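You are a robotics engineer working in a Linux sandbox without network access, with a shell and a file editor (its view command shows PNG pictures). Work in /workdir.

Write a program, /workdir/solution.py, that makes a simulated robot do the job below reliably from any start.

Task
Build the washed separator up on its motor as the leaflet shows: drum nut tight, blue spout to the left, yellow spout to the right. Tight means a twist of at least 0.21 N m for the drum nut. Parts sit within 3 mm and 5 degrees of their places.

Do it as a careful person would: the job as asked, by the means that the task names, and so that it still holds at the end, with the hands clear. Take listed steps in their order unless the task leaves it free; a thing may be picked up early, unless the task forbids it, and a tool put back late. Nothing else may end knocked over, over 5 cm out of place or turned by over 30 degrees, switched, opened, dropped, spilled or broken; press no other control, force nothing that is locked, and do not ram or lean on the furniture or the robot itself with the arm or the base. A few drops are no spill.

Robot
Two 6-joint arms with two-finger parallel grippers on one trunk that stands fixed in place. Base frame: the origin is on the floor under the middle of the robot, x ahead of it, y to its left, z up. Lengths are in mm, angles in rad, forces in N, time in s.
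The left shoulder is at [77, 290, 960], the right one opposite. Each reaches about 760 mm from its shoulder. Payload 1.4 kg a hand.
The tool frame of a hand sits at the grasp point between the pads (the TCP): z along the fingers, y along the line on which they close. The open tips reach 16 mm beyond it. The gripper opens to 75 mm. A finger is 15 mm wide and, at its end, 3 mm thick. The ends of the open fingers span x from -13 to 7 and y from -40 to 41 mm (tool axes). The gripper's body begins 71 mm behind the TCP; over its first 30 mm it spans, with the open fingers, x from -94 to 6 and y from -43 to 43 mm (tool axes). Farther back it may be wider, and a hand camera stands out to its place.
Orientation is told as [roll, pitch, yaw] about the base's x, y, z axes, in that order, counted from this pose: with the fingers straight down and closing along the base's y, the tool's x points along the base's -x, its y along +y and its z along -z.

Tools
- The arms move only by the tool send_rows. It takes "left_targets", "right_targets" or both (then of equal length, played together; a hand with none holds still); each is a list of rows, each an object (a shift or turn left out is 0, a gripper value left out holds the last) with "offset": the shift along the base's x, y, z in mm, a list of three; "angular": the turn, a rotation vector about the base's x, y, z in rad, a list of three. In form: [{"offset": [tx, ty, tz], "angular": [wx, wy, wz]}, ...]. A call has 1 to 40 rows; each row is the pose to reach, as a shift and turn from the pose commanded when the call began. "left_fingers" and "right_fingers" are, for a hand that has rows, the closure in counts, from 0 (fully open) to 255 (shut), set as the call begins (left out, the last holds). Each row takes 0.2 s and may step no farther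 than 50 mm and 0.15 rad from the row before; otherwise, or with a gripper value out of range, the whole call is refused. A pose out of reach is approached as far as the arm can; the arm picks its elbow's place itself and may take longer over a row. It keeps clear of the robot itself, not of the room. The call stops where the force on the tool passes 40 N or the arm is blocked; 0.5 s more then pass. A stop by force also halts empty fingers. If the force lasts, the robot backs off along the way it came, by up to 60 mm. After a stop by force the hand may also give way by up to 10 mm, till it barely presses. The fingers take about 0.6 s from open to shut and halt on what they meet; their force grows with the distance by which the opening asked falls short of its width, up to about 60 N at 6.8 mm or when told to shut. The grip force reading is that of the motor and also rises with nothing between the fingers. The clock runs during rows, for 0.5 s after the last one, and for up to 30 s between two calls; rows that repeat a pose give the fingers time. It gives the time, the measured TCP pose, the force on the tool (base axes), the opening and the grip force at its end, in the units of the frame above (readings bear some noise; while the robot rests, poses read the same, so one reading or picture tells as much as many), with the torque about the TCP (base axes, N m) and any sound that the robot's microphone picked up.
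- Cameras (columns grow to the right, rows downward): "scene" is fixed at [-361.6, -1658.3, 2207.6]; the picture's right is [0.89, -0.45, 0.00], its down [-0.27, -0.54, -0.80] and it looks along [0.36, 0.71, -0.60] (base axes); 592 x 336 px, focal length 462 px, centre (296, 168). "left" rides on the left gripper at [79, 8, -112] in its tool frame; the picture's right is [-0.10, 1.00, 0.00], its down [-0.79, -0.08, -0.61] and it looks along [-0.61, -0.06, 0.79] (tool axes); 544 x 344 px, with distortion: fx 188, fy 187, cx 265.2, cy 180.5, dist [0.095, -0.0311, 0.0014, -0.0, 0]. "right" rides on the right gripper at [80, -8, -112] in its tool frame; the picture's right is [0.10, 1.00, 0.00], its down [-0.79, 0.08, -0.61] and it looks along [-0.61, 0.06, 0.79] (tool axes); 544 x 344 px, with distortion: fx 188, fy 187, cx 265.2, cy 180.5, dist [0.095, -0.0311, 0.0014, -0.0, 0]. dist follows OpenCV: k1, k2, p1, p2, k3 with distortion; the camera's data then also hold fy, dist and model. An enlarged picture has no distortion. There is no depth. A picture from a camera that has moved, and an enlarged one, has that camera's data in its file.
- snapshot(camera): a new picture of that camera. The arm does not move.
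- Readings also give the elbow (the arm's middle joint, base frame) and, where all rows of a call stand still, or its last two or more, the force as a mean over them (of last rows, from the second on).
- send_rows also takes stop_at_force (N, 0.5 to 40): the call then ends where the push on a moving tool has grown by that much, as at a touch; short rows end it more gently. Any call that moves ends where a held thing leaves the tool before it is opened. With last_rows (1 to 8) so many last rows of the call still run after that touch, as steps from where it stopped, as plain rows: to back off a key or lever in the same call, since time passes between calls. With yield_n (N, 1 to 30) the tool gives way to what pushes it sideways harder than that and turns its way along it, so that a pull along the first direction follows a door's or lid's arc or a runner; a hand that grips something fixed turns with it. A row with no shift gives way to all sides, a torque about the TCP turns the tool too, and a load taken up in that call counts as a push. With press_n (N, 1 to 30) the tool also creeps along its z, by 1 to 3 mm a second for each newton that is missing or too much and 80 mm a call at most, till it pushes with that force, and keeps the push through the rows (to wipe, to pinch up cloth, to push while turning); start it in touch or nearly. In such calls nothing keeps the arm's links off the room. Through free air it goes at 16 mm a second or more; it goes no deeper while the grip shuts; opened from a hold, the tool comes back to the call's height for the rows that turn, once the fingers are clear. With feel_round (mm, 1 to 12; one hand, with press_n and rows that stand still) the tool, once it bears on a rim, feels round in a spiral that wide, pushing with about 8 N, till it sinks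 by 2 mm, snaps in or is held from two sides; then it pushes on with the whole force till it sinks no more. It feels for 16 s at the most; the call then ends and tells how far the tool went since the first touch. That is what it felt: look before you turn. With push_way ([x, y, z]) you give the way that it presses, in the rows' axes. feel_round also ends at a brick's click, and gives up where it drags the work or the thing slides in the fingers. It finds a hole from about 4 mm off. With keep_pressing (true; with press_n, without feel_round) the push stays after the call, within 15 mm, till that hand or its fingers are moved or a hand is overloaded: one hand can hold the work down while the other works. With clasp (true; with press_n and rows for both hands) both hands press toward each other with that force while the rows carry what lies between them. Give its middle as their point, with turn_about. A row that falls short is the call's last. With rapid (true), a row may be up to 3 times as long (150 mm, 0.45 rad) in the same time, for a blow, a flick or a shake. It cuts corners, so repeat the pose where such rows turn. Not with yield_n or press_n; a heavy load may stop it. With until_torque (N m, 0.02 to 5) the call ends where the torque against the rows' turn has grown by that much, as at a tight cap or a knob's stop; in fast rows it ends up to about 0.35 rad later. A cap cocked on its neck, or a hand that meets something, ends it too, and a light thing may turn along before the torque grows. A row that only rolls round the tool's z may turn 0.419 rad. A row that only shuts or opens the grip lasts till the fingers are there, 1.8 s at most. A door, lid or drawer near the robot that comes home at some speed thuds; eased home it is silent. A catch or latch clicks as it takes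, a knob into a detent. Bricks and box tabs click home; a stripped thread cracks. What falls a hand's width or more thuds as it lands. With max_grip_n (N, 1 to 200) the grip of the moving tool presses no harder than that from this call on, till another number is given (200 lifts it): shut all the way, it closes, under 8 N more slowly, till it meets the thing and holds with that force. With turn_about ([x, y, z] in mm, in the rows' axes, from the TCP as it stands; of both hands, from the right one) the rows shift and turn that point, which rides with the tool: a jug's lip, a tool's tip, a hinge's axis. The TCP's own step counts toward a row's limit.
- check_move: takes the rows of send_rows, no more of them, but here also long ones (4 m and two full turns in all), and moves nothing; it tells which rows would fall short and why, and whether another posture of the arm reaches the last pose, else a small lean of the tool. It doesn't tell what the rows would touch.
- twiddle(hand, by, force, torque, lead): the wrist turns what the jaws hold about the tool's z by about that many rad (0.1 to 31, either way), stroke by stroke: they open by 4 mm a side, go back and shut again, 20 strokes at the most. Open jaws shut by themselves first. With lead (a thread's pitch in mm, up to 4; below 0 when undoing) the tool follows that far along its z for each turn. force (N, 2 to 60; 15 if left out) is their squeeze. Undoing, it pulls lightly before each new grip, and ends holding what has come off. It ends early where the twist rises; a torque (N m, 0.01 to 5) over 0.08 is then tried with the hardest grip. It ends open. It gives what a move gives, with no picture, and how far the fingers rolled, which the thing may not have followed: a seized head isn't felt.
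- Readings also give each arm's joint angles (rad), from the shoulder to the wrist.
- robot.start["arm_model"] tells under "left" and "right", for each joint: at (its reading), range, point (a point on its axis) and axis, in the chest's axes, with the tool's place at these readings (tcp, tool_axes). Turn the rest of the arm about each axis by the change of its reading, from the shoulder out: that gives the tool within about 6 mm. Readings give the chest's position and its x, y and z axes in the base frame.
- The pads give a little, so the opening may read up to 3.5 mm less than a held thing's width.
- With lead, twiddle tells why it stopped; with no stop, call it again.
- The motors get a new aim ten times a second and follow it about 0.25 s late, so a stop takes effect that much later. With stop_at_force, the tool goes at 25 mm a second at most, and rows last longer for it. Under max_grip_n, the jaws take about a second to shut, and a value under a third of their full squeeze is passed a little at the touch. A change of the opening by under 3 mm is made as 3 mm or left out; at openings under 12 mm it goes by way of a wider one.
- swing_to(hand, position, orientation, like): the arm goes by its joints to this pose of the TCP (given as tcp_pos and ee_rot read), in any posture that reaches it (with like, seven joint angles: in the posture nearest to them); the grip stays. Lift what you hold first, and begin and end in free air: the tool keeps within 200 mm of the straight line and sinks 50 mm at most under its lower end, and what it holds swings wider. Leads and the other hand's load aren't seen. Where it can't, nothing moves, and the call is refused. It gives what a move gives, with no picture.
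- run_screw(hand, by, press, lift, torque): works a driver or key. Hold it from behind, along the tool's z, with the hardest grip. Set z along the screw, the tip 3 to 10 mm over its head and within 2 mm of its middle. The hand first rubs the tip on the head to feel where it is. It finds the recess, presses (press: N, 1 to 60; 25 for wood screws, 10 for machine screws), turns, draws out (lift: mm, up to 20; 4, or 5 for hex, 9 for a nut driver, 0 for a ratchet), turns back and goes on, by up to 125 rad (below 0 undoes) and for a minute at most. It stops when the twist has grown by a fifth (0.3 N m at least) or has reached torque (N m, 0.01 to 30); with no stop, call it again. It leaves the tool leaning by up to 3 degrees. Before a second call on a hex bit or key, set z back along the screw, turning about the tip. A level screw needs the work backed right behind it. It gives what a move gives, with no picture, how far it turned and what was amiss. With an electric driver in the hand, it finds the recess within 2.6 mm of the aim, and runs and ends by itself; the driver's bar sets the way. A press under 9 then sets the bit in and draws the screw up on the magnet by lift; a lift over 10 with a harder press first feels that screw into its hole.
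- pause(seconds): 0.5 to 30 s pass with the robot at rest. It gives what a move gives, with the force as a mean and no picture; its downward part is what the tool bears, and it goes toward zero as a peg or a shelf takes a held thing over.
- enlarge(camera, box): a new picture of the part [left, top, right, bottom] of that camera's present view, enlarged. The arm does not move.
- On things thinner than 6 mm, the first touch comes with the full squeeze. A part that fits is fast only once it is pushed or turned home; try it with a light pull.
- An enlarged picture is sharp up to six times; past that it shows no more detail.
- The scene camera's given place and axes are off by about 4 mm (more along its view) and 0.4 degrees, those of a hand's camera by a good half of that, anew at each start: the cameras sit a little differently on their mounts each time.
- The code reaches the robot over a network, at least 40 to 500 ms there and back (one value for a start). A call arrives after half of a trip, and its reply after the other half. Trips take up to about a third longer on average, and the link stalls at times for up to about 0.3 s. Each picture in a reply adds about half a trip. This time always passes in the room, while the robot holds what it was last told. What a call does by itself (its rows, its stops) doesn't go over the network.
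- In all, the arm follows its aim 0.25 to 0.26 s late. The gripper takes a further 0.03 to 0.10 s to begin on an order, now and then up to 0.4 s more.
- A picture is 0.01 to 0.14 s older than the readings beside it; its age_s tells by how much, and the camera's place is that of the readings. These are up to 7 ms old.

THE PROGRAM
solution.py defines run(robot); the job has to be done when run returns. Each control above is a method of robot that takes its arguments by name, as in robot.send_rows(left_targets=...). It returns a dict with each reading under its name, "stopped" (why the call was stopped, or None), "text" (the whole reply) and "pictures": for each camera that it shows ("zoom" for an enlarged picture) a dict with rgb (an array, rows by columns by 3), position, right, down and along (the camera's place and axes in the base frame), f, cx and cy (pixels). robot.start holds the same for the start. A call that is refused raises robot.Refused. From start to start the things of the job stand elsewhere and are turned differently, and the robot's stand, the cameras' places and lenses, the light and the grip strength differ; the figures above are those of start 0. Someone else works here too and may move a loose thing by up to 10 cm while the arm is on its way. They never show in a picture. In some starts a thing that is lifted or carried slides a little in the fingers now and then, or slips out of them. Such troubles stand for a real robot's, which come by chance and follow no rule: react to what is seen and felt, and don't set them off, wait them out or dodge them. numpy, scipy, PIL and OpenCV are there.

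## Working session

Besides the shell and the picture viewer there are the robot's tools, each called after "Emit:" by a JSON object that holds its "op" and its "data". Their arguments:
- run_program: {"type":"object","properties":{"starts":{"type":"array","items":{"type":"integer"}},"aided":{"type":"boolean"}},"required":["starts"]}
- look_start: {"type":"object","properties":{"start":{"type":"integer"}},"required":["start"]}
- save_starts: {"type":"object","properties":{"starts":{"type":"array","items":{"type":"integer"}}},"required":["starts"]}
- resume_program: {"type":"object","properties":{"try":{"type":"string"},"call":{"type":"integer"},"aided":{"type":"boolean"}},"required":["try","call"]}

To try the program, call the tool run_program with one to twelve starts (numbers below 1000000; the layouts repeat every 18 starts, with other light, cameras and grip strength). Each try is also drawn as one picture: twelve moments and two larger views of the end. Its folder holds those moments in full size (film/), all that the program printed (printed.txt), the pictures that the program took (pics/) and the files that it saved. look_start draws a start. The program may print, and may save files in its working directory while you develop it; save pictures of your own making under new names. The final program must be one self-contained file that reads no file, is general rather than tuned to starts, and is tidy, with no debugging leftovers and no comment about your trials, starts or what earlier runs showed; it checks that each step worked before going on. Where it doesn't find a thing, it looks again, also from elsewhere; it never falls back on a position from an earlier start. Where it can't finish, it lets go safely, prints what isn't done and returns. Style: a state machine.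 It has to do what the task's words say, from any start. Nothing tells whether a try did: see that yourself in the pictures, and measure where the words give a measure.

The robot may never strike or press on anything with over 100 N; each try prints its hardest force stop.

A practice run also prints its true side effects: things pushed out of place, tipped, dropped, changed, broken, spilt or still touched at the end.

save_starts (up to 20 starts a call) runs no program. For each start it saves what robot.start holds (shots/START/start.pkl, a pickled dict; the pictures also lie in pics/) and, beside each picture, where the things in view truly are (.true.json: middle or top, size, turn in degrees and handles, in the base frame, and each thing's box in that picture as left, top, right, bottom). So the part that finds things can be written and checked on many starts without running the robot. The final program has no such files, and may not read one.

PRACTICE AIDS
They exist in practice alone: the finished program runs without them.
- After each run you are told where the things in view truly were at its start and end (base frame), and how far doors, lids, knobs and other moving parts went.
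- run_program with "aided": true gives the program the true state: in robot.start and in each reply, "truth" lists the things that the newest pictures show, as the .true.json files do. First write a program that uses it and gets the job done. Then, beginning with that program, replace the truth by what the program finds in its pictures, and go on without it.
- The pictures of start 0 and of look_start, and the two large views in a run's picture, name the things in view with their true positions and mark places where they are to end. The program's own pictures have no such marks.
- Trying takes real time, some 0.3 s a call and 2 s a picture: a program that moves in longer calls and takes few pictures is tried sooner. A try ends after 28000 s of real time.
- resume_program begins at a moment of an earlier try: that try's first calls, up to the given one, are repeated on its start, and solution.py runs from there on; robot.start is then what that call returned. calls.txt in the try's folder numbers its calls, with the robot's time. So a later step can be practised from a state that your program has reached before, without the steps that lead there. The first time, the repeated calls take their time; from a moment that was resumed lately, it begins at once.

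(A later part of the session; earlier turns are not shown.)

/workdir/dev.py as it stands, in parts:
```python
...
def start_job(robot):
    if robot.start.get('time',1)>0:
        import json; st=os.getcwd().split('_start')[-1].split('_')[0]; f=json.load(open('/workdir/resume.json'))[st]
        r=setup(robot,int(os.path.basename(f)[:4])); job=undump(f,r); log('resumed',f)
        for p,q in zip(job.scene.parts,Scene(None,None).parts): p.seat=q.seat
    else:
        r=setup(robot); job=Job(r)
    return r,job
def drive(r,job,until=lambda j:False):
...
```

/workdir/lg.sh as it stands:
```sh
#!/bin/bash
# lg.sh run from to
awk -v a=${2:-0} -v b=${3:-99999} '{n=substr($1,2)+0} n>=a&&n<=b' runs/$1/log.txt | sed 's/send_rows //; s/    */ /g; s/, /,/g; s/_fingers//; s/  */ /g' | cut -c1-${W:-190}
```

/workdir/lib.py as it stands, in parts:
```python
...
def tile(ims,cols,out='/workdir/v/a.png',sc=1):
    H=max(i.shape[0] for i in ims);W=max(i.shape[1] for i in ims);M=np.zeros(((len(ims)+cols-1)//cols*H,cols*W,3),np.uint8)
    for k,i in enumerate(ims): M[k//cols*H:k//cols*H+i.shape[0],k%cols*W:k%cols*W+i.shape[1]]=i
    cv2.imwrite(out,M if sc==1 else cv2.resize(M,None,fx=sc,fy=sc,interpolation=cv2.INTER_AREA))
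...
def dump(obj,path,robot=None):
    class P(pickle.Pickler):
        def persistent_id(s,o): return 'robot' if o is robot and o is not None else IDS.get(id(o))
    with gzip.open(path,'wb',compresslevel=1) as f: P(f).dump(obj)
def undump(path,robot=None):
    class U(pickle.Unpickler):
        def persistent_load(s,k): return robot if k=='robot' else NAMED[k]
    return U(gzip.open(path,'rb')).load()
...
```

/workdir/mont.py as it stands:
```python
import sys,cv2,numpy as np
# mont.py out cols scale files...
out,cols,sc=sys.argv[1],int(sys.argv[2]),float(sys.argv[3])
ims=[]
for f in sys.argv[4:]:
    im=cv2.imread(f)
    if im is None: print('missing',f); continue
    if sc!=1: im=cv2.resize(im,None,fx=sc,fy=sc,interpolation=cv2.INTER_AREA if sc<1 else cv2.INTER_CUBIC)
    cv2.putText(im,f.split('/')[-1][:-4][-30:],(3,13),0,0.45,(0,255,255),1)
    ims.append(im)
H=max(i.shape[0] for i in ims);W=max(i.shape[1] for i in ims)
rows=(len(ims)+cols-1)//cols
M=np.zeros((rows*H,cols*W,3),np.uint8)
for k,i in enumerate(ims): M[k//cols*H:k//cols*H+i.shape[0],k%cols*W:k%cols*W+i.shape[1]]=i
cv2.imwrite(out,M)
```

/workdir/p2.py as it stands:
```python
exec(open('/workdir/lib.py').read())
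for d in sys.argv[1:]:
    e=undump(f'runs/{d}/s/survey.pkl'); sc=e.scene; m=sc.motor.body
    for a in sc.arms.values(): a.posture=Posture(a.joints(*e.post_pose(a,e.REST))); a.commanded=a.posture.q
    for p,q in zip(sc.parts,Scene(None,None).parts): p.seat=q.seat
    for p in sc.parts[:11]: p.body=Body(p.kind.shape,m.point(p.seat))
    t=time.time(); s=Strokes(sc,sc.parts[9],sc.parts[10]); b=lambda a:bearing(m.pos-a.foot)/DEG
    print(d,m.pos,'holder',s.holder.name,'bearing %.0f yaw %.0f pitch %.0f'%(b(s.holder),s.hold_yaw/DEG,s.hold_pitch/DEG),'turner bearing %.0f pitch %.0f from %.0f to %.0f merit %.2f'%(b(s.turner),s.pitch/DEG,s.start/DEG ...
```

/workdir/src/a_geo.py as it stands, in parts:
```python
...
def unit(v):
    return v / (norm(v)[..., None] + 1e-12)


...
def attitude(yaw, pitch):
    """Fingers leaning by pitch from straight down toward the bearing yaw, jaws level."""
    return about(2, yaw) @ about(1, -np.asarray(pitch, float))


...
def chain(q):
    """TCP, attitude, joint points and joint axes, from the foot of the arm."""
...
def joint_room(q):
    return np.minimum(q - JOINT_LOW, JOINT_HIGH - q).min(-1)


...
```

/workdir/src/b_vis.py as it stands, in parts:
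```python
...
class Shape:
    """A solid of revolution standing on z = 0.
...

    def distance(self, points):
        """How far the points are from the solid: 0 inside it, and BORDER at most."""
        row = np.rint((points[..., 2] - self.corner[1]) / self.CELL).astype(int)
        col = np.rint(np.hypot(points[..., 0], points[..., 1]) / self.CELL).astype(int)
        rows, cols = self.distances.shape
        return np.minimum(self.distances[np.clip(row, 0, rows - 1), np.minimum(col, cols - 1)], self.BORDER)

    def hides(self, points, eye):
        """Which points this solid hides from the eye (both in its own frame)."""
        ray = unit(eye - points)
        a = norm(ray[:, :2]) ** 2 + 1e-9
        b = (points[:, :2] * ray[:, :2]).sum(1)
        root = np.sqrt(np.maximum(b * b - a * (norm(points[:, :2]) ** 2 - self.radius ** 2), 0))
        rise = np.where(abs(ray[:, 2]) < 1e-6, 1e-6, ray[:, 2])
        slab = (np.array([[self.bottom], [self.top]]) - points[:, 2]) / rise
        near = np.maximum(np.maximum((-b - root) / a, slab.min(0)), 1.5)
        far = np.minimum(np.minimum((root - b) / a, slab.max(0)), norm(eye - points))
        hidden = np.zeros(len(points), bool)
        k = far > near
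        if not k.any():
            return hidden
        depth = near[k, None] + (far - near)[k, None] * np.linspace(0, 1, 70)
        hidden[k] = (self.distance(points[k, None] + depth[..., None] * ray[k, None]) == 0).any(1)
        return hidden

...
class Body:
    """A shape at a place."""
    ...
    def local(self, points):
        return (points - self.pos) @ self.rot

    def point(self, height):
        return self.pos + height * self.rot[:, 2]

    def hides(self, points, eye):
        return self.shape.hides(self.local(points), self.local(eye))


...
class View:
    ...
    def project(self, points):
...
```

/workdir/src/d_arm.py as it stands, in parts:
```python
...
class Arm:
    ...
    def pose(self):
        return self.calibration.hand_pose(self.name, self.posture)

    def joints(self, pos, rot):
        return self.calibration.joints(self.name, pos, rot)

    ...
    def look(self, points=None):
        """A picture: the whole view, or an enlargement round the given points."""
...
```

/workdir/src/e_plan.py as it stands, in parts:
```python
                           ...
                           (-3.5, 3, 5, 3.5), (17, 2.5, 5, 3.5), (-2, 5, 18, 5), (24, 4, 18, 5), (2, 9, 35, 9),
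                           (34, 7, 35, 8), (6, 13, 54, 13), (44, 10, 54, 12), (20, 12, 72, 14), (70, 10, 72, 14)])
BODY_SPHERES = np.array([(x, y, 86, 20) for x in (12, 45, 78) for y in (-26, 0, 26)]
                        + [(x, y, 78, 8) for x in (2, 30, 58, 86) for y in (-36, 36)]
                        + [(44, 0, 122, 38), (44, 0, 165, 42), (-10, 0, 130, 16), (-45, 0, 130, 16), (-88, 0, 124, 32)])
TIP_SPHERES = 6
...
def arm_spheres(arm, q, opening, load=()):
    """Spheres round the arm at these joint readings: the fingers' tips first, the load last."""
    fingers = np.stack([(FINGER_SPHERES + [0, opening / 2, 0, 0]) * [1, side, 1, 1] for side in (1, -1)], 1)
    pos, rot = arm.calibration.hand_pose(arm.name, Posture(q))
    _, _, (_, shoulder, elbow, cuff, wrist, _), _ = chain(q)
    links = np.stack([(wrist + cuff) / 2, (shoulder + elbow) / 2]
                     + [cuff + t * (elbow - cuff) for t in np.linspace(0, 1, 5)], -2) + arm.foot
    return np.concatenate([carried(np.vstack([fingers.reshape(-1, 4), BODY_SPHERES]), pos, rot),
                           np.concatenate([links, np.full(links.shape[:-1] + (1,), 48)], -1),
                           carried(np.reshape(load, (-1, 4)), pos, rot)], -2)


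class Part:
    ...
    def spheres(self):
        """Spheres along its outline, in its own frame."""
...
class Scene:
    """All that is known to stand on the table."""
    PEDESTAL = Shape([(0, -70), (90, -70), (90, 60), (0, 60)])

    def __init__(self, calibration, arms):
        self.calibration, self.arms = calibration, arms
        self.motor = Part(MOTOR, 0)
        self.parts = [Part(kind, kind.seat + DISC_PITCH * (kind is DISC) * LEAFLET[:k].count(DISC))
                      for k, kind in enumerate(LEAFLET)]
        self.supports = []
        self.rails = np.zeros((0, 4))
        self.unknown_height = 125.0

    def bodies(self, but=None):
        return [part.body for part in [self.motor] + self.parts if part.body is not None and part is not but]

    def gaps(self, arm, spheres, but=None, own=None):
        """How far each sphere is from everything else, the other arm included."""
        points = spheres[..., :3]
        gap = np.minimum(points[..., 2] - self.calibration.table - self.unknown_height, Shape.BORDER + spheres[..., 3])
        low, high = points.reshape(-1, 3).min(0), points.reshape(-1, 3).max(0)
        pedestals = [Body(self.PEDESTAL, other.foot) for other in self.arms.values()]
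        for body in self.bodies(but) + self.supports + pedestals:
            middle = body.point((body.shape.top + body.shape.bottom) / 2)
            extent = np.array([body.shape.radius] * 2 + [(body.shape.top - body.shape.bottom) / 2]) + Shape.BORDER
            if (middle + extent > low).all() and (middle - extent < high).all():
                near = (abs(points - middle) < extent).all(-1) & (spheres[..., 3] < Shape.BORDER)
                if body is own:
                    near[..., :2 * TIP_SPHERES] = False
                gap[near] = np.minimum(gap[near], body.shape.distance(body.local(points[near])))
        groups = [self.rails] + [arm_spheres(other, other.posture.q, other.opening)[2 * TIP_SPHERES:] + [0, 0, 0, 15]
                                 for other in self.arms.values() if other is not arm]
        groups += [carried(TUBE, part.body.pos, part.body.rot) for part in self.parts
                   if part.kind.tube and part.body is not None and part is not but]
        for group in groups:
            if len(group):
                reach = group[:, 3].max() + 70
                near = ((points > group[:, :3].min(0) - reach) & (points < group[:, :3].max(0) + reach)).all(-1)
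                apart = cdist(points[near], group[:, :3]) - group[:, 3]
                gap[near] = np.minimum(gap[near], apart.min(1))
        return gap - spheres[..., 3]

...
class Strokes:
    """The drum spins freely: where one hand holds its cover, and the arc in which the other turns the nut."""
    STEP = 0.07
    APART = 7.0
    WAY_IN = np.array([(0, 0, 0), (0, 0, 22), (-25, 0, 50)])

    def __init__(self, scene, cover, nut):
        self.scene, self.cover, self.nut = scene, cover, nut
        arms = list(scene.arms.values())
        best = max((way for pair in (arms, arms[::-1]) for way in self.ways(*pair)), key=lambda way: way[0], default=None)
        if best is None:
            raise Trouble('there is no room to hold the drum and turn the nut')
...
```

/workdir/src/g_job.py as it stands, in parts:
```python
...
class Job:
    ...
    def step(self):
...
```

```bash
cd /workdir && W=700 ./lg.sh 020_start4 360; tail -8 runs/020_start4/calls.txt
```

```text
[360 509s] r 3 -> [550.3,-201.8,914.3] F [1.2,0.8,0.8] M [0.0,0.02,-0.02] open 48.3 0.0 ('| O',[537.6,-199.3,845.0],[1.1,-1.4,4.5],[0.05,0.0,-0.01]) 
[361 510s] r 2 -> [547.7,-197.4,915.2] F [1.8,0.7,-0.3] M [-0.02,-0.02,0.0] open 48.3 0.1 ('| O',[537.6,-199.3,845.0],[1.4,-1.2,3.4],[0.1,0.03,-0.03]) 
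[362 512s] r 1 {'max_grip_n': 30,'right': 255} -> [547.1,-196.5,917.9] F [-0.4,0.1,0.0] M [0.02,-0.01,0.0] open 30.9 26.9 ('| O',[537.6,-199.3,845.0],[0.1,-1.6,4.4],[0.03,0.01,0.0]) 
[363 517s] r 20 {'until_torque': 0.3} -> [545.5,-197.3,918.4] F [-1.4,-0.4,2.2] M [-0.01,0.01,-0.04] open 30.6 32.5 ('| O',[540.0,-200.4,848.8],[1.5,-0.6,0.9],[0.01,-0.02,0.0]) STOP stopped in row 19 (right hand): the torque grew by the amount asked; the commanded pose is now the measured one the left forearm leant on something,up to 12 N stopped in row 19 (right hand): the torque grew by the amount asked; the commanded pose is now the measured one
[363 517s] stroke stopped in row 19 (right hand): the torque grew by the amount asked; the commanded pose is now the measured one [-0.01 0.01 -0.04] -23.329917820195575
[364 518s] r 1 {'right': 92} -> [545.2,-197.4,918.6] F [0.7,-0.2,-0.2] M [-0.01,0.0,0.0] open 47.4 0.0 ('| O',[539.7,-199.8,847.8],[0.5,-0.2,0.2],[-0.05,-0.06,-0.03]) 
[365 522s] r 18 -> [546.3,-194.6,916.7] F [2.3,-0.4,1.1] M [0.04,-0.01,0.03] open 47.4 0.0 ('| O',[539.4,-199.6,847.3],[0.3,0.3,0.1],[-0.02,-0.03,0.02]) 
358 507.6 s send_rows
359 507.9 s enlarge
360 509.4 s send_rows
361 510.5 s send_rows
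362 512.2 s send_rows
363 516.6 s send_rows
364 517.8 s send_rows
365 522.1 s send_rows
```

```bash
cd /workdir && cat > solution.py <<'EOF'
exec(open('/workdir/dev.py').read())
def run(robot):
    r,job=start_job(robot); job.step()
    L,Rr=job.arms['left'],job.arms['right']; e=job.eyes
    shots=[]
    for pos,yaw,pitch,lpos,lyaw,lp in (((470,-120,1060),0,80,(430,60,1110),-80,70),((470,-120,1060),60,80,(500,60,1110),-80,70),((470,-160,1010),-60,30,(440,60,1110),-80,70),((470,-160,1010),0,30,(440,60,1110),-80,70)):
        e.go(Rr,Rr.joints(np.array(pos,float),attitude(yaw*DEG,pitch*DEG)),48)
        e.go(L,L.joints(np.array(lpos,float),attitude(lyaw*DEG,lp*DEG)),75)
        sp=arm_spheres(Rr,Rr.posture.q,Rr.opening)
        for pts in (None,sp[:-7,:3]+0):
            if pts is not None: pts=np.vstack([pts+d for d in 45*np.vstack([np.eye(3),-np.eye(3)])])
            v=L.look(pts); shots.append((v,Rr.pose(),Rr.posture.q,Rr.opening))
    dump((shots,job),'s/hand.pkl',r)
EOF
```

```text
(no output)
```

Emit:
{"op": "resume_program", "data": {"try": "015_start4", "call": 343}}

```text
start 4: the program crashed; ended at 494 s after 10 calls; force stops 0; side effects: none; picture: runs/021_start4/film.png
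truly, at the start (base frame, mm): drum base middle [396.0, -190.0, 771.0], turned -134.0 degrees; rubber ring middle [591.0, -606.0, 752.0], turned -95.0 degrees; cone disc middle [527.0, -335.0, 758.0], turned -95.0 degrees; cone disc middle [519.0, -422.0, 758.0], turned -95.0 degrees; cone disc middle [511.0, -510.0, 758.0], turned -95.0 degrees; cone disc middle [504.0, -597.0, 758.0], turned -95.0 degrees; cone disc middle [615.0, -342.0, 758.0], turned -95.0 degrees; cone disc middle [607.0, -430.0, 758.0], turned -95.0 degrees; dividing disc middle [599.0, -518.0, 763.0], turned -95.0 degrees; drum cover middle [360.0, -301.0, 754.0], turned 171.0 degrees; skim milk spout middle [376.0, 63.0, 747.0], turned 106.0 degrees; cream spout middle [587.0, -5.0, 755.0], turned 13.0 degrees; float chamber middle [454.0, 316.0, 751.0], turned -12.0 degrees; float middle [340.0, -683.0, 741.0], turned 143.0 degrees; milk bowl middle [644.0, 191.0, 769.0], turned -81.0 degrees; milk plug middle [404.0, -429.0, 780.0], turned -122.0 degrees
truly, at the end (base frame, mm): drum base middle [545.0, -200.0, 858.0], turned -134.0 degrees; drum cover middle [545.0, -199.0, 863.0], turned -173.0 degrees; skim milk spout middle [376.0, 63.0, 747.0], turned 106.0 degrees; cream spout middle [587.0, -5.0, 755.0], turned 13.0 degrees; float chamber middle [454.0, 316.0, 751.0], turned -12.0 degrees; float middle [340.0, -683.0, 741.0], turned 143.0 degrees; milk bowl middle [644.0, 191.0, 769.0], turned -81.0 degrees; milk plug middle [404.0, -429.0, 780.0], turned -122.0 degrees; drum nut middle [545.0, -200.0, 902.0], turned 26.0 degrees; plug stand middle [404.0, -429.0, 742.0], turned -122.0 degrees
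Traceback (most recent call last):
  File "solution.py", line 7, in run
    e.go(Rr,Rr.joints(np.array(pos,float),attitude(yaw*DEG,pitch*DEG)),48)
    ~~~~^^^^^^^^^^^^^^^^^^^^^^^^^^^^^^^^^^^^^^^^^^^^^^^^^^^^^^^^^^^^^^^^^^
  File "/workdir/src/f_find.py", line 27, in go
    raise Trouble('a pose is out of reach')
sol.Trouble: a pose is out of reach
```

```bash
cd /workdir && cat > q1.py <<'EOF'
exec(open('/workdir/lib.py').read())
job=undump('runs/015_start4/s/0343_screw_nut.pkl'); L,Rr=job.arms['left'],job.arms['right']
for pos,yaw,pitch in (((500,-40,1060),60,75),((520,-20,1060),70,70),((470,-160,1010),-60,30),((470,-160,1010),-40,30),((470,-160,1010),0,30),((470,-100,1010),70,30)):
    print(pos,yaw,pitch,joint_room(Rr.joints(np.array(pos,float),attitude(yaw*DEG,pitch*DEG))))
for pos,yaw,pitch in (((430,60,1110),-80,70),((500,60,1110),-80,70),((440,60,1110),-80,70),((500,140,1130),-80,60),((440,120,1110),-80,70),((500,140,1130),-70,60)):
    print(pos,yaw,pitch,joint_room(L.joints(np.array(pos,float),attitude(yaw*DEG,pitch*DEG))))
EOF
python3 q1.py;  python3 mont.py v/a.png 2 1 runs/021_start4/pics/*.png; ls runs/021_start4/pics
```

```text
(500, -40, 1060) 60 75 0.8856845110440824
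(520, -20, 1060) 70 70 0.7487525403134482
(470, -160, 1010) -60 30 -0.07005626612934046
(470, -160, 1010) -40 30 0.2327653567773018
(470, -160, 1010) 0 30 0.5868489650899619
(470, -100, 1010) 70 30 0.36375723531507953
(430, 60, 1110) -80 70 0.5619397999155672
(500, 60, 1110) -80 70 0.5277815437454203
(440, 60, 1110) -80 70 0.5562197641128893
(500, 140, 1130) -80 60 -0.3063056521318769
(440, 120, 1110) -80 70 0.44467279963402095
(500, 140, 1130) -70 60 0.3329689611550394
396_left.json
396_left.png
397_zoom.json
397_zoom.png
400_left.json
400_left.png
401_zoom.json
401_zoom.png
```

View /workdir/v/a.png

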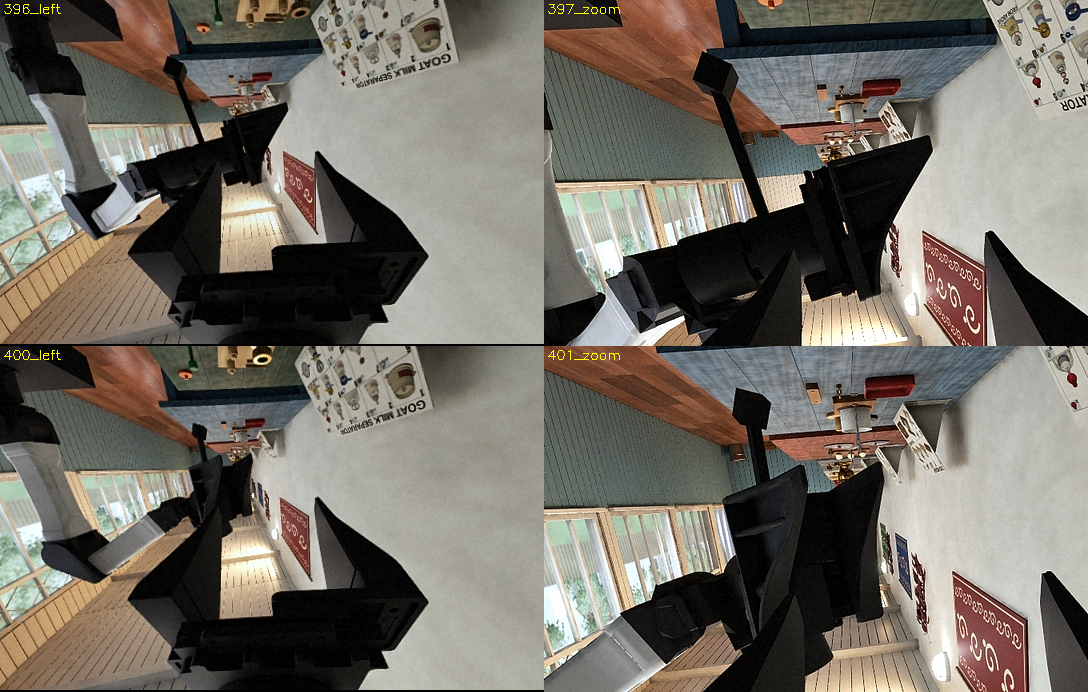

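```bash
cd /workdir && sed -i 's/for pos,yaw,pitch,lpos,lyaw,lp in .*/for pos,yaw,pitch,lpos,lyaw,lp in (((600,-140,990),0,80,(440,40,1140),-80,75),((560,-60,990),65,80,(520,60,1160),-80,75),((470,-160,970),0,30,(440,40,1200),-80,80),((480,-120,990),70,30,(460,60,1200),-80,80)):/' solution.py && cat > q1.py <<'EOF'
exec(open('/workdir/lib.py').read())
job=undump('runs/015_start4/s/0343_screw_nut.pkl'); L,Rr=job.arms['left'],job.arms['right']
for pos,yaw,pitch,lpos,lyaw,lp in (((600,-140,990),0,80,(440,40,1140),-80,75),((560,-60,990),65,80,(520,60,1160),-80,75),((470,-160,970),0,30,(440,40,1200),-80,80),((480,-120,990),70,30,(460,60,1200),-80,80)):
    a=Rr.joints(np.array(pos,float),attitude(yaw*DEG,pitch*DEG)); b=L.joints(np.array(lpos,float),attitude(lyaw*DEG,lp*DEG))
    A,B=arm_spheres(Rr,a,48),arm_spheres(L,b,75)
    print(joint_room(a),joint_room(b),(cdist(A[:,:3],B[:,:3])-A[:,3:]-B[:,3]).min())
EOF
python3 q1.py
```

```text
0.8177164027860868 0.5380345732926612 129.84898016279186
0.6712798611754901 0.2558433355998838 146.5842838387526
0.747832272802606 0.4904832397585144 132.73219707620518
0.42205018706399255 0.43161544182584843 139.71665403529406
```

Emit:
{"op": "resume_program", "data": {"try": "015_start4", "call": 343}}

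```text
start 4: the program ran to its end; ended at 508 s after 19 calls; force stops 0; side effects: none; picture: runs/022_start4/film.png
truly, at the start (base frame, mm): drum base middle [396.0, -190.0, 771.0], turned -134.0 degrees; rubber ring middle [591.0, -606.0, 752.0], turned -95.0 degrees; cone disc middle [527.0, -335.0, 758.0], turned -95.0 degrees; cone disc middle [519.0, -422.0, 758.0], turned -95.0 degrees; cone disc middle [511.0, -510.0, 758.0], turned -95.0 degrees; cone disc middle [504.0, -597.0, 758.0], turned -95.0 degrees; cone disc middle [615.0, -342.0, 758.0], turned -95.0 degrees; cone disc middle [607.0, -430.0, 758.0], turned -95.0 degrees; dividing disc middle [599.0, -518.0, 763.0], turned -95.0 degrees; drum cover middle [360.0, -301.0, 754.0], turned 171.0 degrees; skim milk spout middle [376.0, 63.0, 747.0], turned 106.0 degrees; cream spout middle [587.0, -5.0, 755.0], turned 13.0 degrees; float chamber middle [454.0, 316.0, 751.0], turned -12.0 degrees; float middle [340.0, -683.0, 741.0], turned 143.0 degrees; milk bowl middle [644.0, 191.0, 769.0], turned -81.0 degrees; milk plug middle [404.0, -429.0, 780.0], turned -122.0 degrees
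truly, at the end (base frame, mm): drum base middle [545.0, -200.0, 858.0], turned -134.0 degrees; drum cover middle [545.0, -199.0, 863.0], turned -173.0 degrees; skim milk spout middle [376.0, 63.0, 747.0], turned 106.0 degrees; cream spout middle [587.0, -5.0, 755.0], turned 13.0 degrees; float chamber middle [454.0, 316.0, 751.0], turned -12.0 degrees; float middle [340.0, -683.0, 741.0], turned 143.0 degrees; milk bowl middle [644.0, 191.0, 769.0], turned -81.0 degrees; milk plug middle [404.0, -429.0, 780.0], turned -122.0 degrees; drum nut middle [545.0, -200.0, 902.0], turned 26.0 degrees; plug stand middle [404.0, -429.0, 742.0], turned -122.0 degrees; drying board middle [559.0, -470.0, 750.0], turned -95.0 degrees
```

```bash
cd /workdir && cat > h1.py <<'EOF'
exec(open('/workdir/lib.py').read())
shots,job=undump('runs/022_start4/s/hand.pkl'); Rr=job.arms['right']
ims=[]
for v,(pos,rot),q,op in shots[1::2]:
    im=cv2.resize((255*(v.rgb[:,:,::-1]/255.)**0.45).astype(np.uint8),None,fx=1.5,fy=1.5,interpolation=cv2.INTER_CUBIC)
    mask=np.zeros(im.shape[:2],np.uint8)
    for s in arm_spheres(Rr,q,op):
        d=unit(s[:3]-v.eye); a=unit(np.cross(d,UP)); b=np.cross(d,a); t=np.linspace(0,6.28,30)[:,None]
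        if (s[:3]-v.eye)@v.axes[:,2]<50: continue
        cv2.fillConvexPoly(mask,np.rint(1.5*v.project(s[:3]+s[3]*(a*np.cos(t)+b*np.sin(t)))).astype(np.int32),1)
    im[cv2.morphologyEx(mask,cv2.MORPH_GRADIENT,np.ones((2,2),np.uint8))>0]=(0,255,0)
    ims.append(im)
tile(ims,2)
EOF
python3 h1.py
```

```text
(no output)
```

View /workdir/v/a.png

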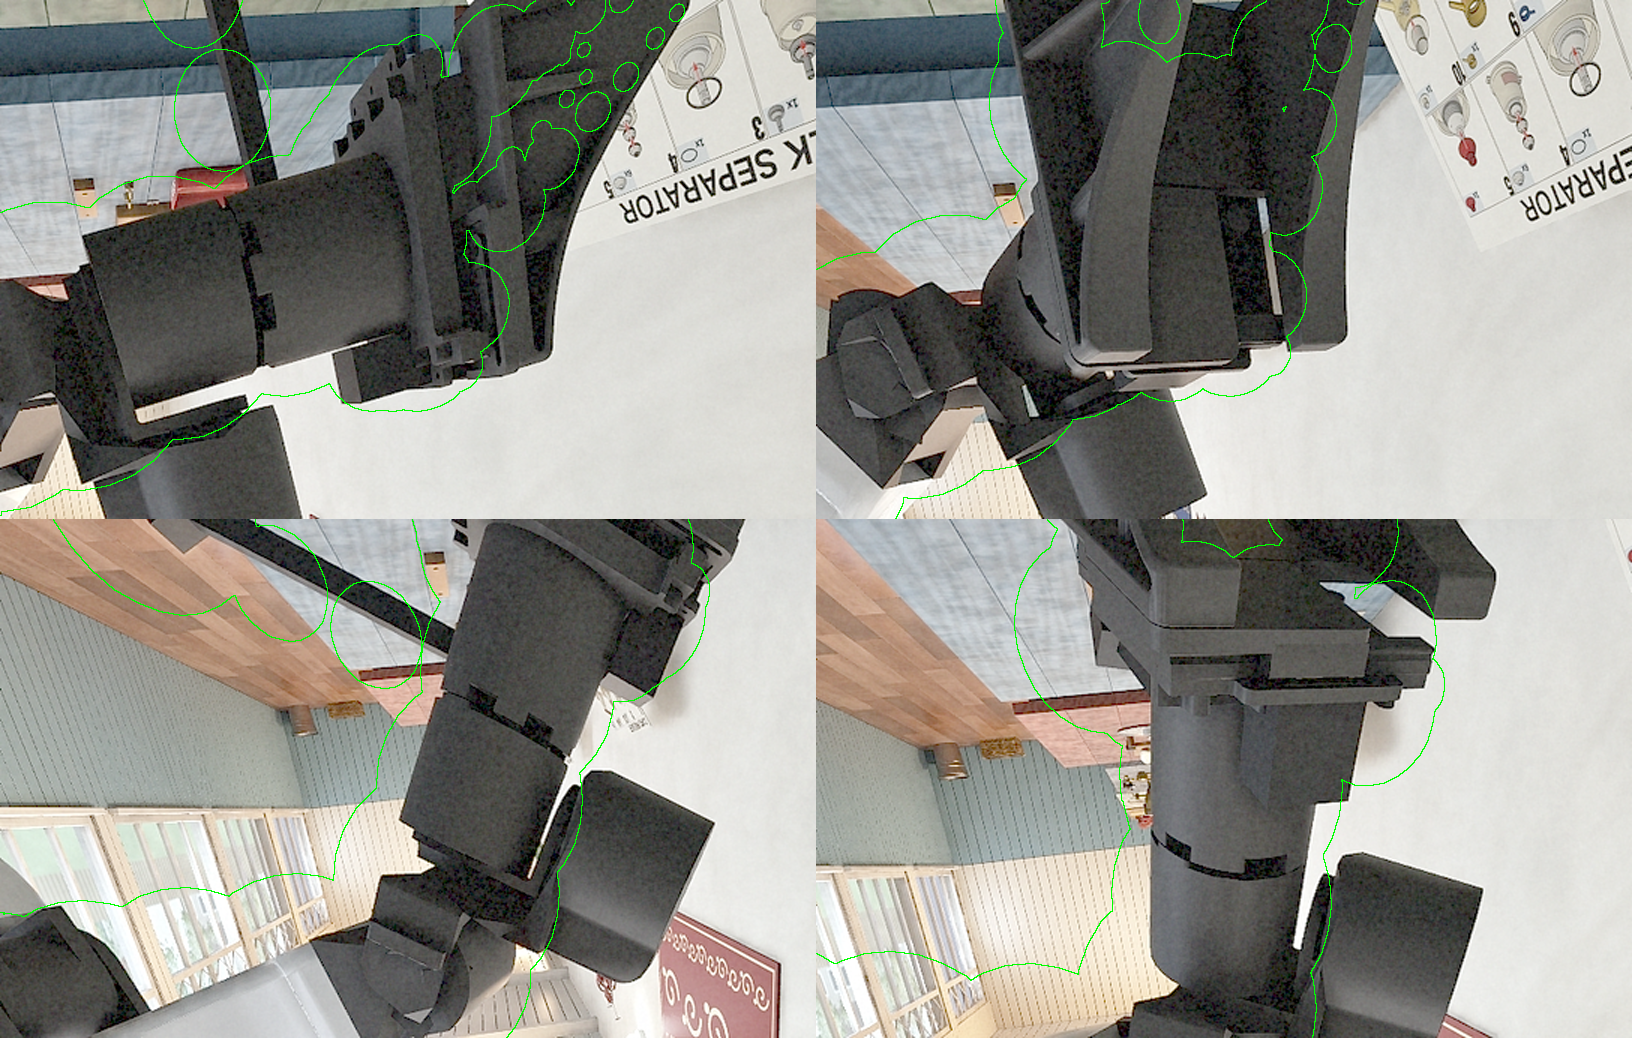

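```bash
cd /workdir && python3 - <<'EOF'
s=open('src/e_plan.py').read()
s=s.replace("(20, 12, 72, 14), (70, 10, 72, 14)])","(20, 12, 72, 14), (76, 10, 70, 12)])")
s=s.replace("""                        + [(44, 0, 122, 38), (44, 0, 165, 42), (-10, 0, 130, 16), (-45, 0, 130, 16), (-88, 0, 124, 32)])""",
"""                        + [(44, 0, z, 33) for z in (115, 145, 175)]
                        + [(x, 0, 127, 13) for x in (0, -25, -50)] + [(-87, 0, 122, 27), (82, 0, 102, 18)])
LINK_RADII = np.array([37, 42, 50, 42, 42, 42, 44, 50])""")
s=s.replace("""    _, _, (_, shoulder, elbow, cuff, wrist, _), _ = chain(q)
    links = np.stack([(wrist + cuff) / 2, (shoulder + elbow) / 2]""","""    _, _, (_, shoulder, elbow, cuff, wrist, _), axes = chain(q)
    links = np.stack([wrist + 60 * axes[4], (wrist + cuff) / 2, (shoulder + elbow) / 2]""")
s=s.replace("np.concatenate([links, np.full(links.shape[:-1] + (1,), 48)], -1),","np.concatenate([links, 0 * links[..., :1] + LINK_RADII[:, None]], -1),")
s=s.replace("APART = 7.0","APART = 10.0")
open('src/e_plan.py','w').write(s)
EOF
grep -n "BORDER" src/*.py; python3 p2.py 010_start0 010_start4 010_start5 010_start7
```

```text
src/b_vis.py:21:    BORDER = 45
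src/b_vis.py:31:        self.corner = np.array([0, self.bottom - self.BORDER])
src/b_vis.py:32:        size = (np.array([self.radius, self.top]) + self.BORDER - self.corner) / self.CELL
src/b_vis.py:38:        """How far the points are from the solid: 0 inside it, and BORDER at most."""
src/b_vis.py:42:        return np.minimum(self.distances[np.clip(row, 0, rows - 1), np.minimum(col, cols - 1)], self.BORDER)
src/b_vis.py:221:                                borderMode=cv2.BORDER_REPLICATE) for k in (-1, 0, 1)) / 3
src/e_plan.py:72:        gap = np.minimum(points[..., 2] - self.calibration.table - self.unknown_height, Shape.BORDER + spheres[..., 3])
src/e_plan.py:77:            extent = np.array([body.shape.radius] * 2 + [(body.shape.top - body.shape.bottom) / 2]) + Shape.BORDER
src/e_plan.py:79:                near = (abs(points - middle) < extent).all(-1) & (spheres[..., 3] < Shape.BORDER)
010_start0 [544.74 100.6  728.43] holder right bearing 40 yaw 101 pitch 81 turner bearing -22 pitch 32 from 25 to -79 merit 0.22 0.9s [0.43 1.27 0.86 0.03 1.31 0.56]
010_start4 [ 544.52 -200.3   729.78] holder left bearing -46 yaw -60 pitch 81 turner bearing 12 pitch 24 from 83 to -29 merit 0.36 0.5s [-0.73  1.13  1.27 -0.65 -0.28 -0.04]
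010_start5 [444.26 198.6  729.16] holder right bearing 52 yaw 32 pitch 81 turner bearing -15 pitch 8 from 9 to -104 merit 0.60 1.8s [ 1.02  0.94  1.66 -0.83 -0.47 -0.09]
010_start7 [547.86 100.48 729.04] holder right bearing 39 yaw 46 pitch 81 turner bearing -22 pitch 24 from 21 to -75 merit 0.24 0.7s [ 0.61  0.94  1.69 -0.84  0.22  0.07]
```

```bash
cd /workdir && python3 - <<'EOF'
s=open('src/b_vis.py').read()
a=s.index("    def distance(self, points):"); b=s.index("    def hides(self, points, eye):")
s=s[:a]+'''    def distance(self, points):
        """How far the points are from the solid: 0 inside it."""
        row = np.rint((points[..., 2] - self.corner[1]) / self.CELL).astype(int)
        col = np.rint(np.hypot(points[..., 0], points[..., 1]) / self.CELL).astype(int)
        rows, cols = self.distances.shape
        i, j = np.clip(row, 0, rows - 1), np.minimum(col, cols - 1)
        return self.distances[i, j] + self.CELL * np.maximum(abs(row - i), col - j)

'''+s[b:]
open('src/b_vis.py','w').write(s)
s=open('src/e_plan.py').read()
a=s.index("        points = spheres[..., :3]\n        gap ="); b=s.index("        groups = [self.rails]")
s=s[:a]+'''        points, reach = spheres[..., :3], spheres[..., 3:] + self.AMPLE
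        gap = np.minimum(points[..., 2] - self.calibration.table - self.unknown_height, reach[..., 0])
        low, high = (points - reach).reshape(-1, 3).min(0), (points + reach).reshape(-1, 3).max(0)
        pedestals = [Body(self.PEDESTAL, other.foot) for other in self.arms.values()]
        for body in self.bodies(but) + self.supports + pedestals:
            middle = body.point((body.shape.top + body.shape.bottom) / 2)
            extent = np.array([body.shape.radius] * 2 + [(body.shape.top - body.shape.bottom) / 2])
            if (middle + extent > low).all() and (middle - extent < high).all():
                near = (abs(points - middle) < extent + reach).all(-1)
                if body is own:
                    near[..., :2 * TIP_SPHERES] = False
                if body in pedestals:
                    near &= spheres[..., 3] < 50
                gap[near] = np.minimum(gap[near], body.shape.distance(body.local(points[near])))
'''+s[b:]
s=s.replace("""    PEDESTAL = Shape([(0, -70), (90, -70), (90, 60), (0, 60)])
""","""    PEDESTAL = Shape([(0, -70), (90, -70), (90, 60), (0, 60)])
    AMPLE = 35.0
""")
s=s.replace("""                reach = group[:, 3].max() + 70
                near = ((points > group[:, :3].min(0) - reach) & (points < group[:, :3].max(0) + reach)).all(-1)""","""                around = group[:, 3].max() + reach
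                near = ((points > group[:, :3].min(0) - around) & (points < group[:, :3].max(0) + around)).all(-1)""")
s=s.replace("[2 * TIP_SPHERES:] + [0, 0, 0, 15]\n","[2 * TIP_SPHERES:] + [0, 0, 0, 6]\n")
open('src/e_plan.py','w').write(s)
EOF
python3 p2.py 010_start0 010_start4 010_start5 010_start7; cat p1.py; python3 p1.py 010_start0 010_start4 010_start7
```

```text
010_start0 [544.74 100.6  728.43] holder right bearing 40 yaw 95 pitch 81 turner bearing -22 pitch 28 from 25 to -71 merit 0.26 0.8s [ 0.44  1.17  1.12 -0.31  1.19  0.37]
010_start4 [ 544.52 -200.3   729.78] holder left bearing -46 yaw -53 pitch 81 turner bearing 12 pitch 24 from 83 to -21 merit 0.39 0.4s [-0.77  1.12  1.3  -0.68 -0.13 -0.02]
010_start5 [444.26 198.6  729.16] holder right bearing 52 yaw 39 pitch 81 turner bearing -15 pitch 8 from 17 to -98 merit 0.62 1.6s [ 0.99  0.93  1.71 -0.87 -0.31 -0.06]
010_start7 [547.86 100.48 729.04] holder right bearing 39 yaw 46 pitch 81 turner bearing -22 pitch 24 from 21 to -75 merit 0.24 0.6s [ 0.61  0.94  1.69 -0.84  0.22  0.07]
exec(open('/workdir/lib.py').read())
for d in sys.argv[1:]:
    e=undump(f'runs/{d}/s/survey.pkl'); sc=e.scene; m=sc.motor.body; print(d,m.pos)
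    for a in sc.arms.values(): a.posture=Posture(a.joints(*e.post_pose(a,e.REST))); a.commanded=a.posture.q
    todo=list(sc.parts)
    for p in todo:
        t=time.time()
        for k in range(3):
            goal=Body(p.kind.shape,m.pos+p.seat*UP,m.rot@about(2,p.kind.tube or 0))
            try: pl=Plan(sc,p,goal)
            except Trouble as x: print('  ',p.kind.name,x); p.body=goal; break
            f=lambda r:(round(bearing(r[:,1])/DEG-90),round(lean(r)/DEG))
            print('  ',p.kind.name,p.body.pos[:2].round(),pl.arm.name[0],pl.side,f(pl.take_rot),f(pl.put_rot),'cost %.1f'%pl.cost,'' if pl.final else f'VIA {pl.goal.pos}','%.1fs'%(time.time()-t))
            p.body=pl.goal
            if pl.final: break
010_start0 [544.74 100.6  728.43]
   drum base [344. 119.] l 0 (-30, 24) (-22, 24) cost 1.0  0.1s
   rubber ring [ 608. -365.] r -1 (-8, 44) (30, 44) cost 2.6  0.1s
   cone disc [ 602. -101.] r 0 (15, 44) (37, 44) cost 2.1  0.1s
   cone disc [ 519. -279.] r 0 (7, 48) (37, 48) cost 2.1  0.1s
   cone disc [ 604. -189.] r 0 (22, 44) (37, 44) cost 2.2  0.1s
   cone disc [ 514. -103.] l 0 (-45, 36) (-22, 36) cost 1.5  0.1s
   cone disc [ 516. -191.] r 0 (-8, 44) (37, 44) cost 2.2  0.1s
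   cone disc [ 520. -365.] r 0 (-8, 48) (37, 48) cost 2.1  0.1s
   dividing disc [ 607. -277.] r 0 (0, 48) (37, 48) cost 2.0  0.1s
   drum cover [339. -25.] l 0 (-53, 28) (-22, 28) cost 1.3  0.2s
   drum nut [433. -40.] l 0 (-45, 24) (-22, 24) cost 1.1  0.2s
   blue spout [421. 297.] l 1 (-23, 28) (-24, 28) cost 1.2  0.2s
   yellow spout [700. 216.] l 1 (-5, 44) (-23, 44) cost 2.1 VIA [470.   340.   728.43] 2.2s
   yellow spout [470. 340.] l -1 (22, 24) (-55, 24) cost 1.2  2.4s
   float chamber [342. 563.] l 0 (45, 28) (-22, 28) cost 1.3  0.1s
   float [ 410. -379.] r 0 (22, 48) (37, 48) cost 3.9  0.1s
   milk bowl [616. 566.] l -1 (7, 36) (-38, 36) cost 1.6  0.1s
   milk plug [ 399. -225.] l 0 (-60, 44) (-22, 44) cost 1.8  0.1s
010_start4 [ 544.52 -200.3   729.78]
   drum base [ 396. -190.] r 0 (15, 16) (15, 16) cost 0.7  0.1s
   rubber ring [ 583. -603.] r 1 (-30, 32) (15, 32) cost 2.2  0.1s
   cone disc [ 527. -335.] r 0 (7, 16) (15, 16) cost 0.8  0.1s
   cone disc [ 614. -344.] r 0 (-8, 24) (15, 24) cost 1.0  0.1s
   cone disc [ 518. -423.] r 0 (-22, 16) (15, 16) cost 0.7  0.1s
   cone disc [ 605. -432.] r 0 (-15, 24) (15, 24) cost 1.0  0.1s
   cone disc [ 509. -510.] r 0 (-15, 16) (15, 16) cost 0.7  0.1s
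   cone disc [ 501. -599.] r 0 (-38, 16) (15, 16) cost 0.8  0.1s
   dividing disc [ 592. -517.] r 0 (-22, 28) (15, 28) cost 1.2  0.1s
   drum cover [ 359. -301.] r 0 (0, 24) (15, 24) cost 1.0  0.1s
   drum nut [ 327. -453.] r 0 (-45, 20) (15, 20) cost 0.9  0.1s
   blue spout [387.  26.] r 1 (46, 16) (28, 16) cost 0.8  0.3s
   yellow spout [549. -14.] r 1 (73, 40) (-32, 40) cost 2.3  0.2s
   float chamber [456. 317.] l 0 (0, 0) (-38, 0) cost 0.0 VIA [410.    40.   729.78] 1.2s
   float chamber [410.  40.] r 0 (45, 24) (15, 24) cost 1.0  1.4s
   float [ 337. -685.] r 0 (-53, 24) (15, 24) cost 1.0  0.1s
   milk bowl [643. 191.] l 1 (22, 28) (-38, 28) cost 1.3 VIA [450.     0.   729.78] 2.3s
   milk bowl [450.   0.] r -1 (37, 28) (-8, 28) cost 1.2  2.5s
   milk plug [ 402. -430.] r 0 (-22, 36) (15, 36) cost 1.6  0.1s
010_start7 [547.86 100.48 729.04]
   drum base [414. 111.] l 0 (-30, 20) (-22, 20) cost 0.9  0.1s
   rubber ring [ 565. -311.] r -1 (15, 48) (37, 48) cost 2.6  0.2s
   cone disc [ 473. -228.] l 0 (-53, 48) (-22, 48) cost 2.1  0.1s
   cone disc [551. -47.] l 0 (-38, 32) (-22, 32) cost 1.3  0.1s
   cone disc [463. -52.] l 0 (-38, 20) (-22, 20) cost 1.0  0.2s
   cone disc [ 479. -315.] r 0 (22, 48) (37, 48) cost 2.2  0.1s
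   cone disc [ 559. -131.] l 0 (-60, 44) (-22, 44) cost 2.0  0.1s
   cone disc [ 471. -136.] l 0 (-38, 32) (-22, 32) cost 1.4  0.2s
   dividing disc [ 561. -223.] r 0 (7, 52) (37, 52) cost 2.2  0.1s
   drum cover [348.   1.] l 0 (-45, 28) (-22, 28) cost 1.2  0.2s
   drum nut [ 333. -112.] l 0 (-60, 24) (-22, 24) cost 1.0  0.2s
   blue spout [372. 271.] l 1 (14, 16) (21, 16) cost 1.1  0.2s
   yellow spout [603. 270.] l -1 (10, 20) (-61, 20) cost 1.4  0.1s
   float chamber [366. 616.] l 0 (45, 28) (-22, 28) cost 1.2  0.1s
   float [ 340. -314.] l 0 (-45, 48) (-22, 48) cost 3.3  0.1s
   milk bowl [565. 485.] l 1 (22, 32) (0, 32) cost 1.4  0.1s
   milk plug [ 348. -217.] l 0 (-60, 40) (-22, 40) cost 1.7  0.1s
```

```bash
cd /workdir && cat > solution.py <<'EOF'
exec(open('/workdir/dev.py').read())
def run(robot):
    r,job=start_job(robot); drive(r,job)
EOF
```

```text
(no output)
```

Emit:
{"op": "resume_program", "data": {"try": "015_start4", "call": 343, "aided": true}}

```text
start 4: the program ran to its end; ended at 766 s after 132 calls; force stops 0; side effects: gs seal is still touched; gs cover is still touched; picture: runs/023_start4/film.png
truly, at the start (base frame, mm): drum base middle [396.0, -190.0, 771.0], turned -134.0 degrees; rubber ring middle [591.0, -606.0, 752.0], turned -95.0 degrees; cone disc middle [527.0, -335.0, 758.0], turned -95.0 degrees; cone disc middle [519.0, -422.0, 758.0], turned -95.0 degrees; cone disc middle [511.0, -510.0, 758.0], turned -95.0 degrees; cone disc middle [504.0, -597.0, 758.0], turned -95.0 degrees; cone disc middle [615.0, -342.0, 758.0], turned -95.0 degrees; cone disc middle [607.0, -430.0, 758.0], turned -95.0 degrees; dividing disc middle [599.0, -518.0, 763.0], turned -95.0 degrees; drum cover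 middle [360.0, -301.0, 754.0], turned 171.0 degrees; skim milk spout middle [376.0, 63.0, 747.0], turned 106.0 degrees; cream spout middle [587.0, -5.0, 755.0], turned 13.0 degrees; float chamber middle [454.0, 316.0, 751.0], turned -12.0 degrees; float middle [340.0, -683.0, 741.0], turned 143.0 degrees; milk bowl middle [644.0, 191.0, 769.0], turned -81.0 degrees; milk plug middle [404.0, -429.0, 780.0], turned -122.0 degrees
truly, at the end (base frame, mm): drum base middle [545.0, -200.0, 858.0], turned -136.0 degrees; rubber ring middle [545.0, -200.0, 837.0], turned -63.0 degrees; drum cover middle [544.0, -199.0, 863.0], turned -173.0 degrees; skim milk spout middle [376.0, 63.0, 747.0], turned 106.0 degrees; cream spout middle [587.0, -5.0, 755.0], turned 13.0 degrees; float chamber middle [454.0, 316.0, 751.0], turned -12.0 degrees; float middle [340.0, -683.0, 741.0], turned 143.0 degrees; milk bowl middle [644.0, 191.0, 769.0], turned -81.0 degrees; milk plug middle [404.0, -429.0, 780.0], turned -122.0 degrees; drum nut middle [545.0, -200.0, 893.0], turned 112.0 degrees; plug stand middle [404.0, -429.0, 742.0], turned -122.0 degrees; drying board middle [559.0, -470.0, 750.0], turned -95.0 degrees; leaflet middle [838.0, -435.0, 863.0], turned -92.0 degrees
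ended in None drum nut 475 calls
```

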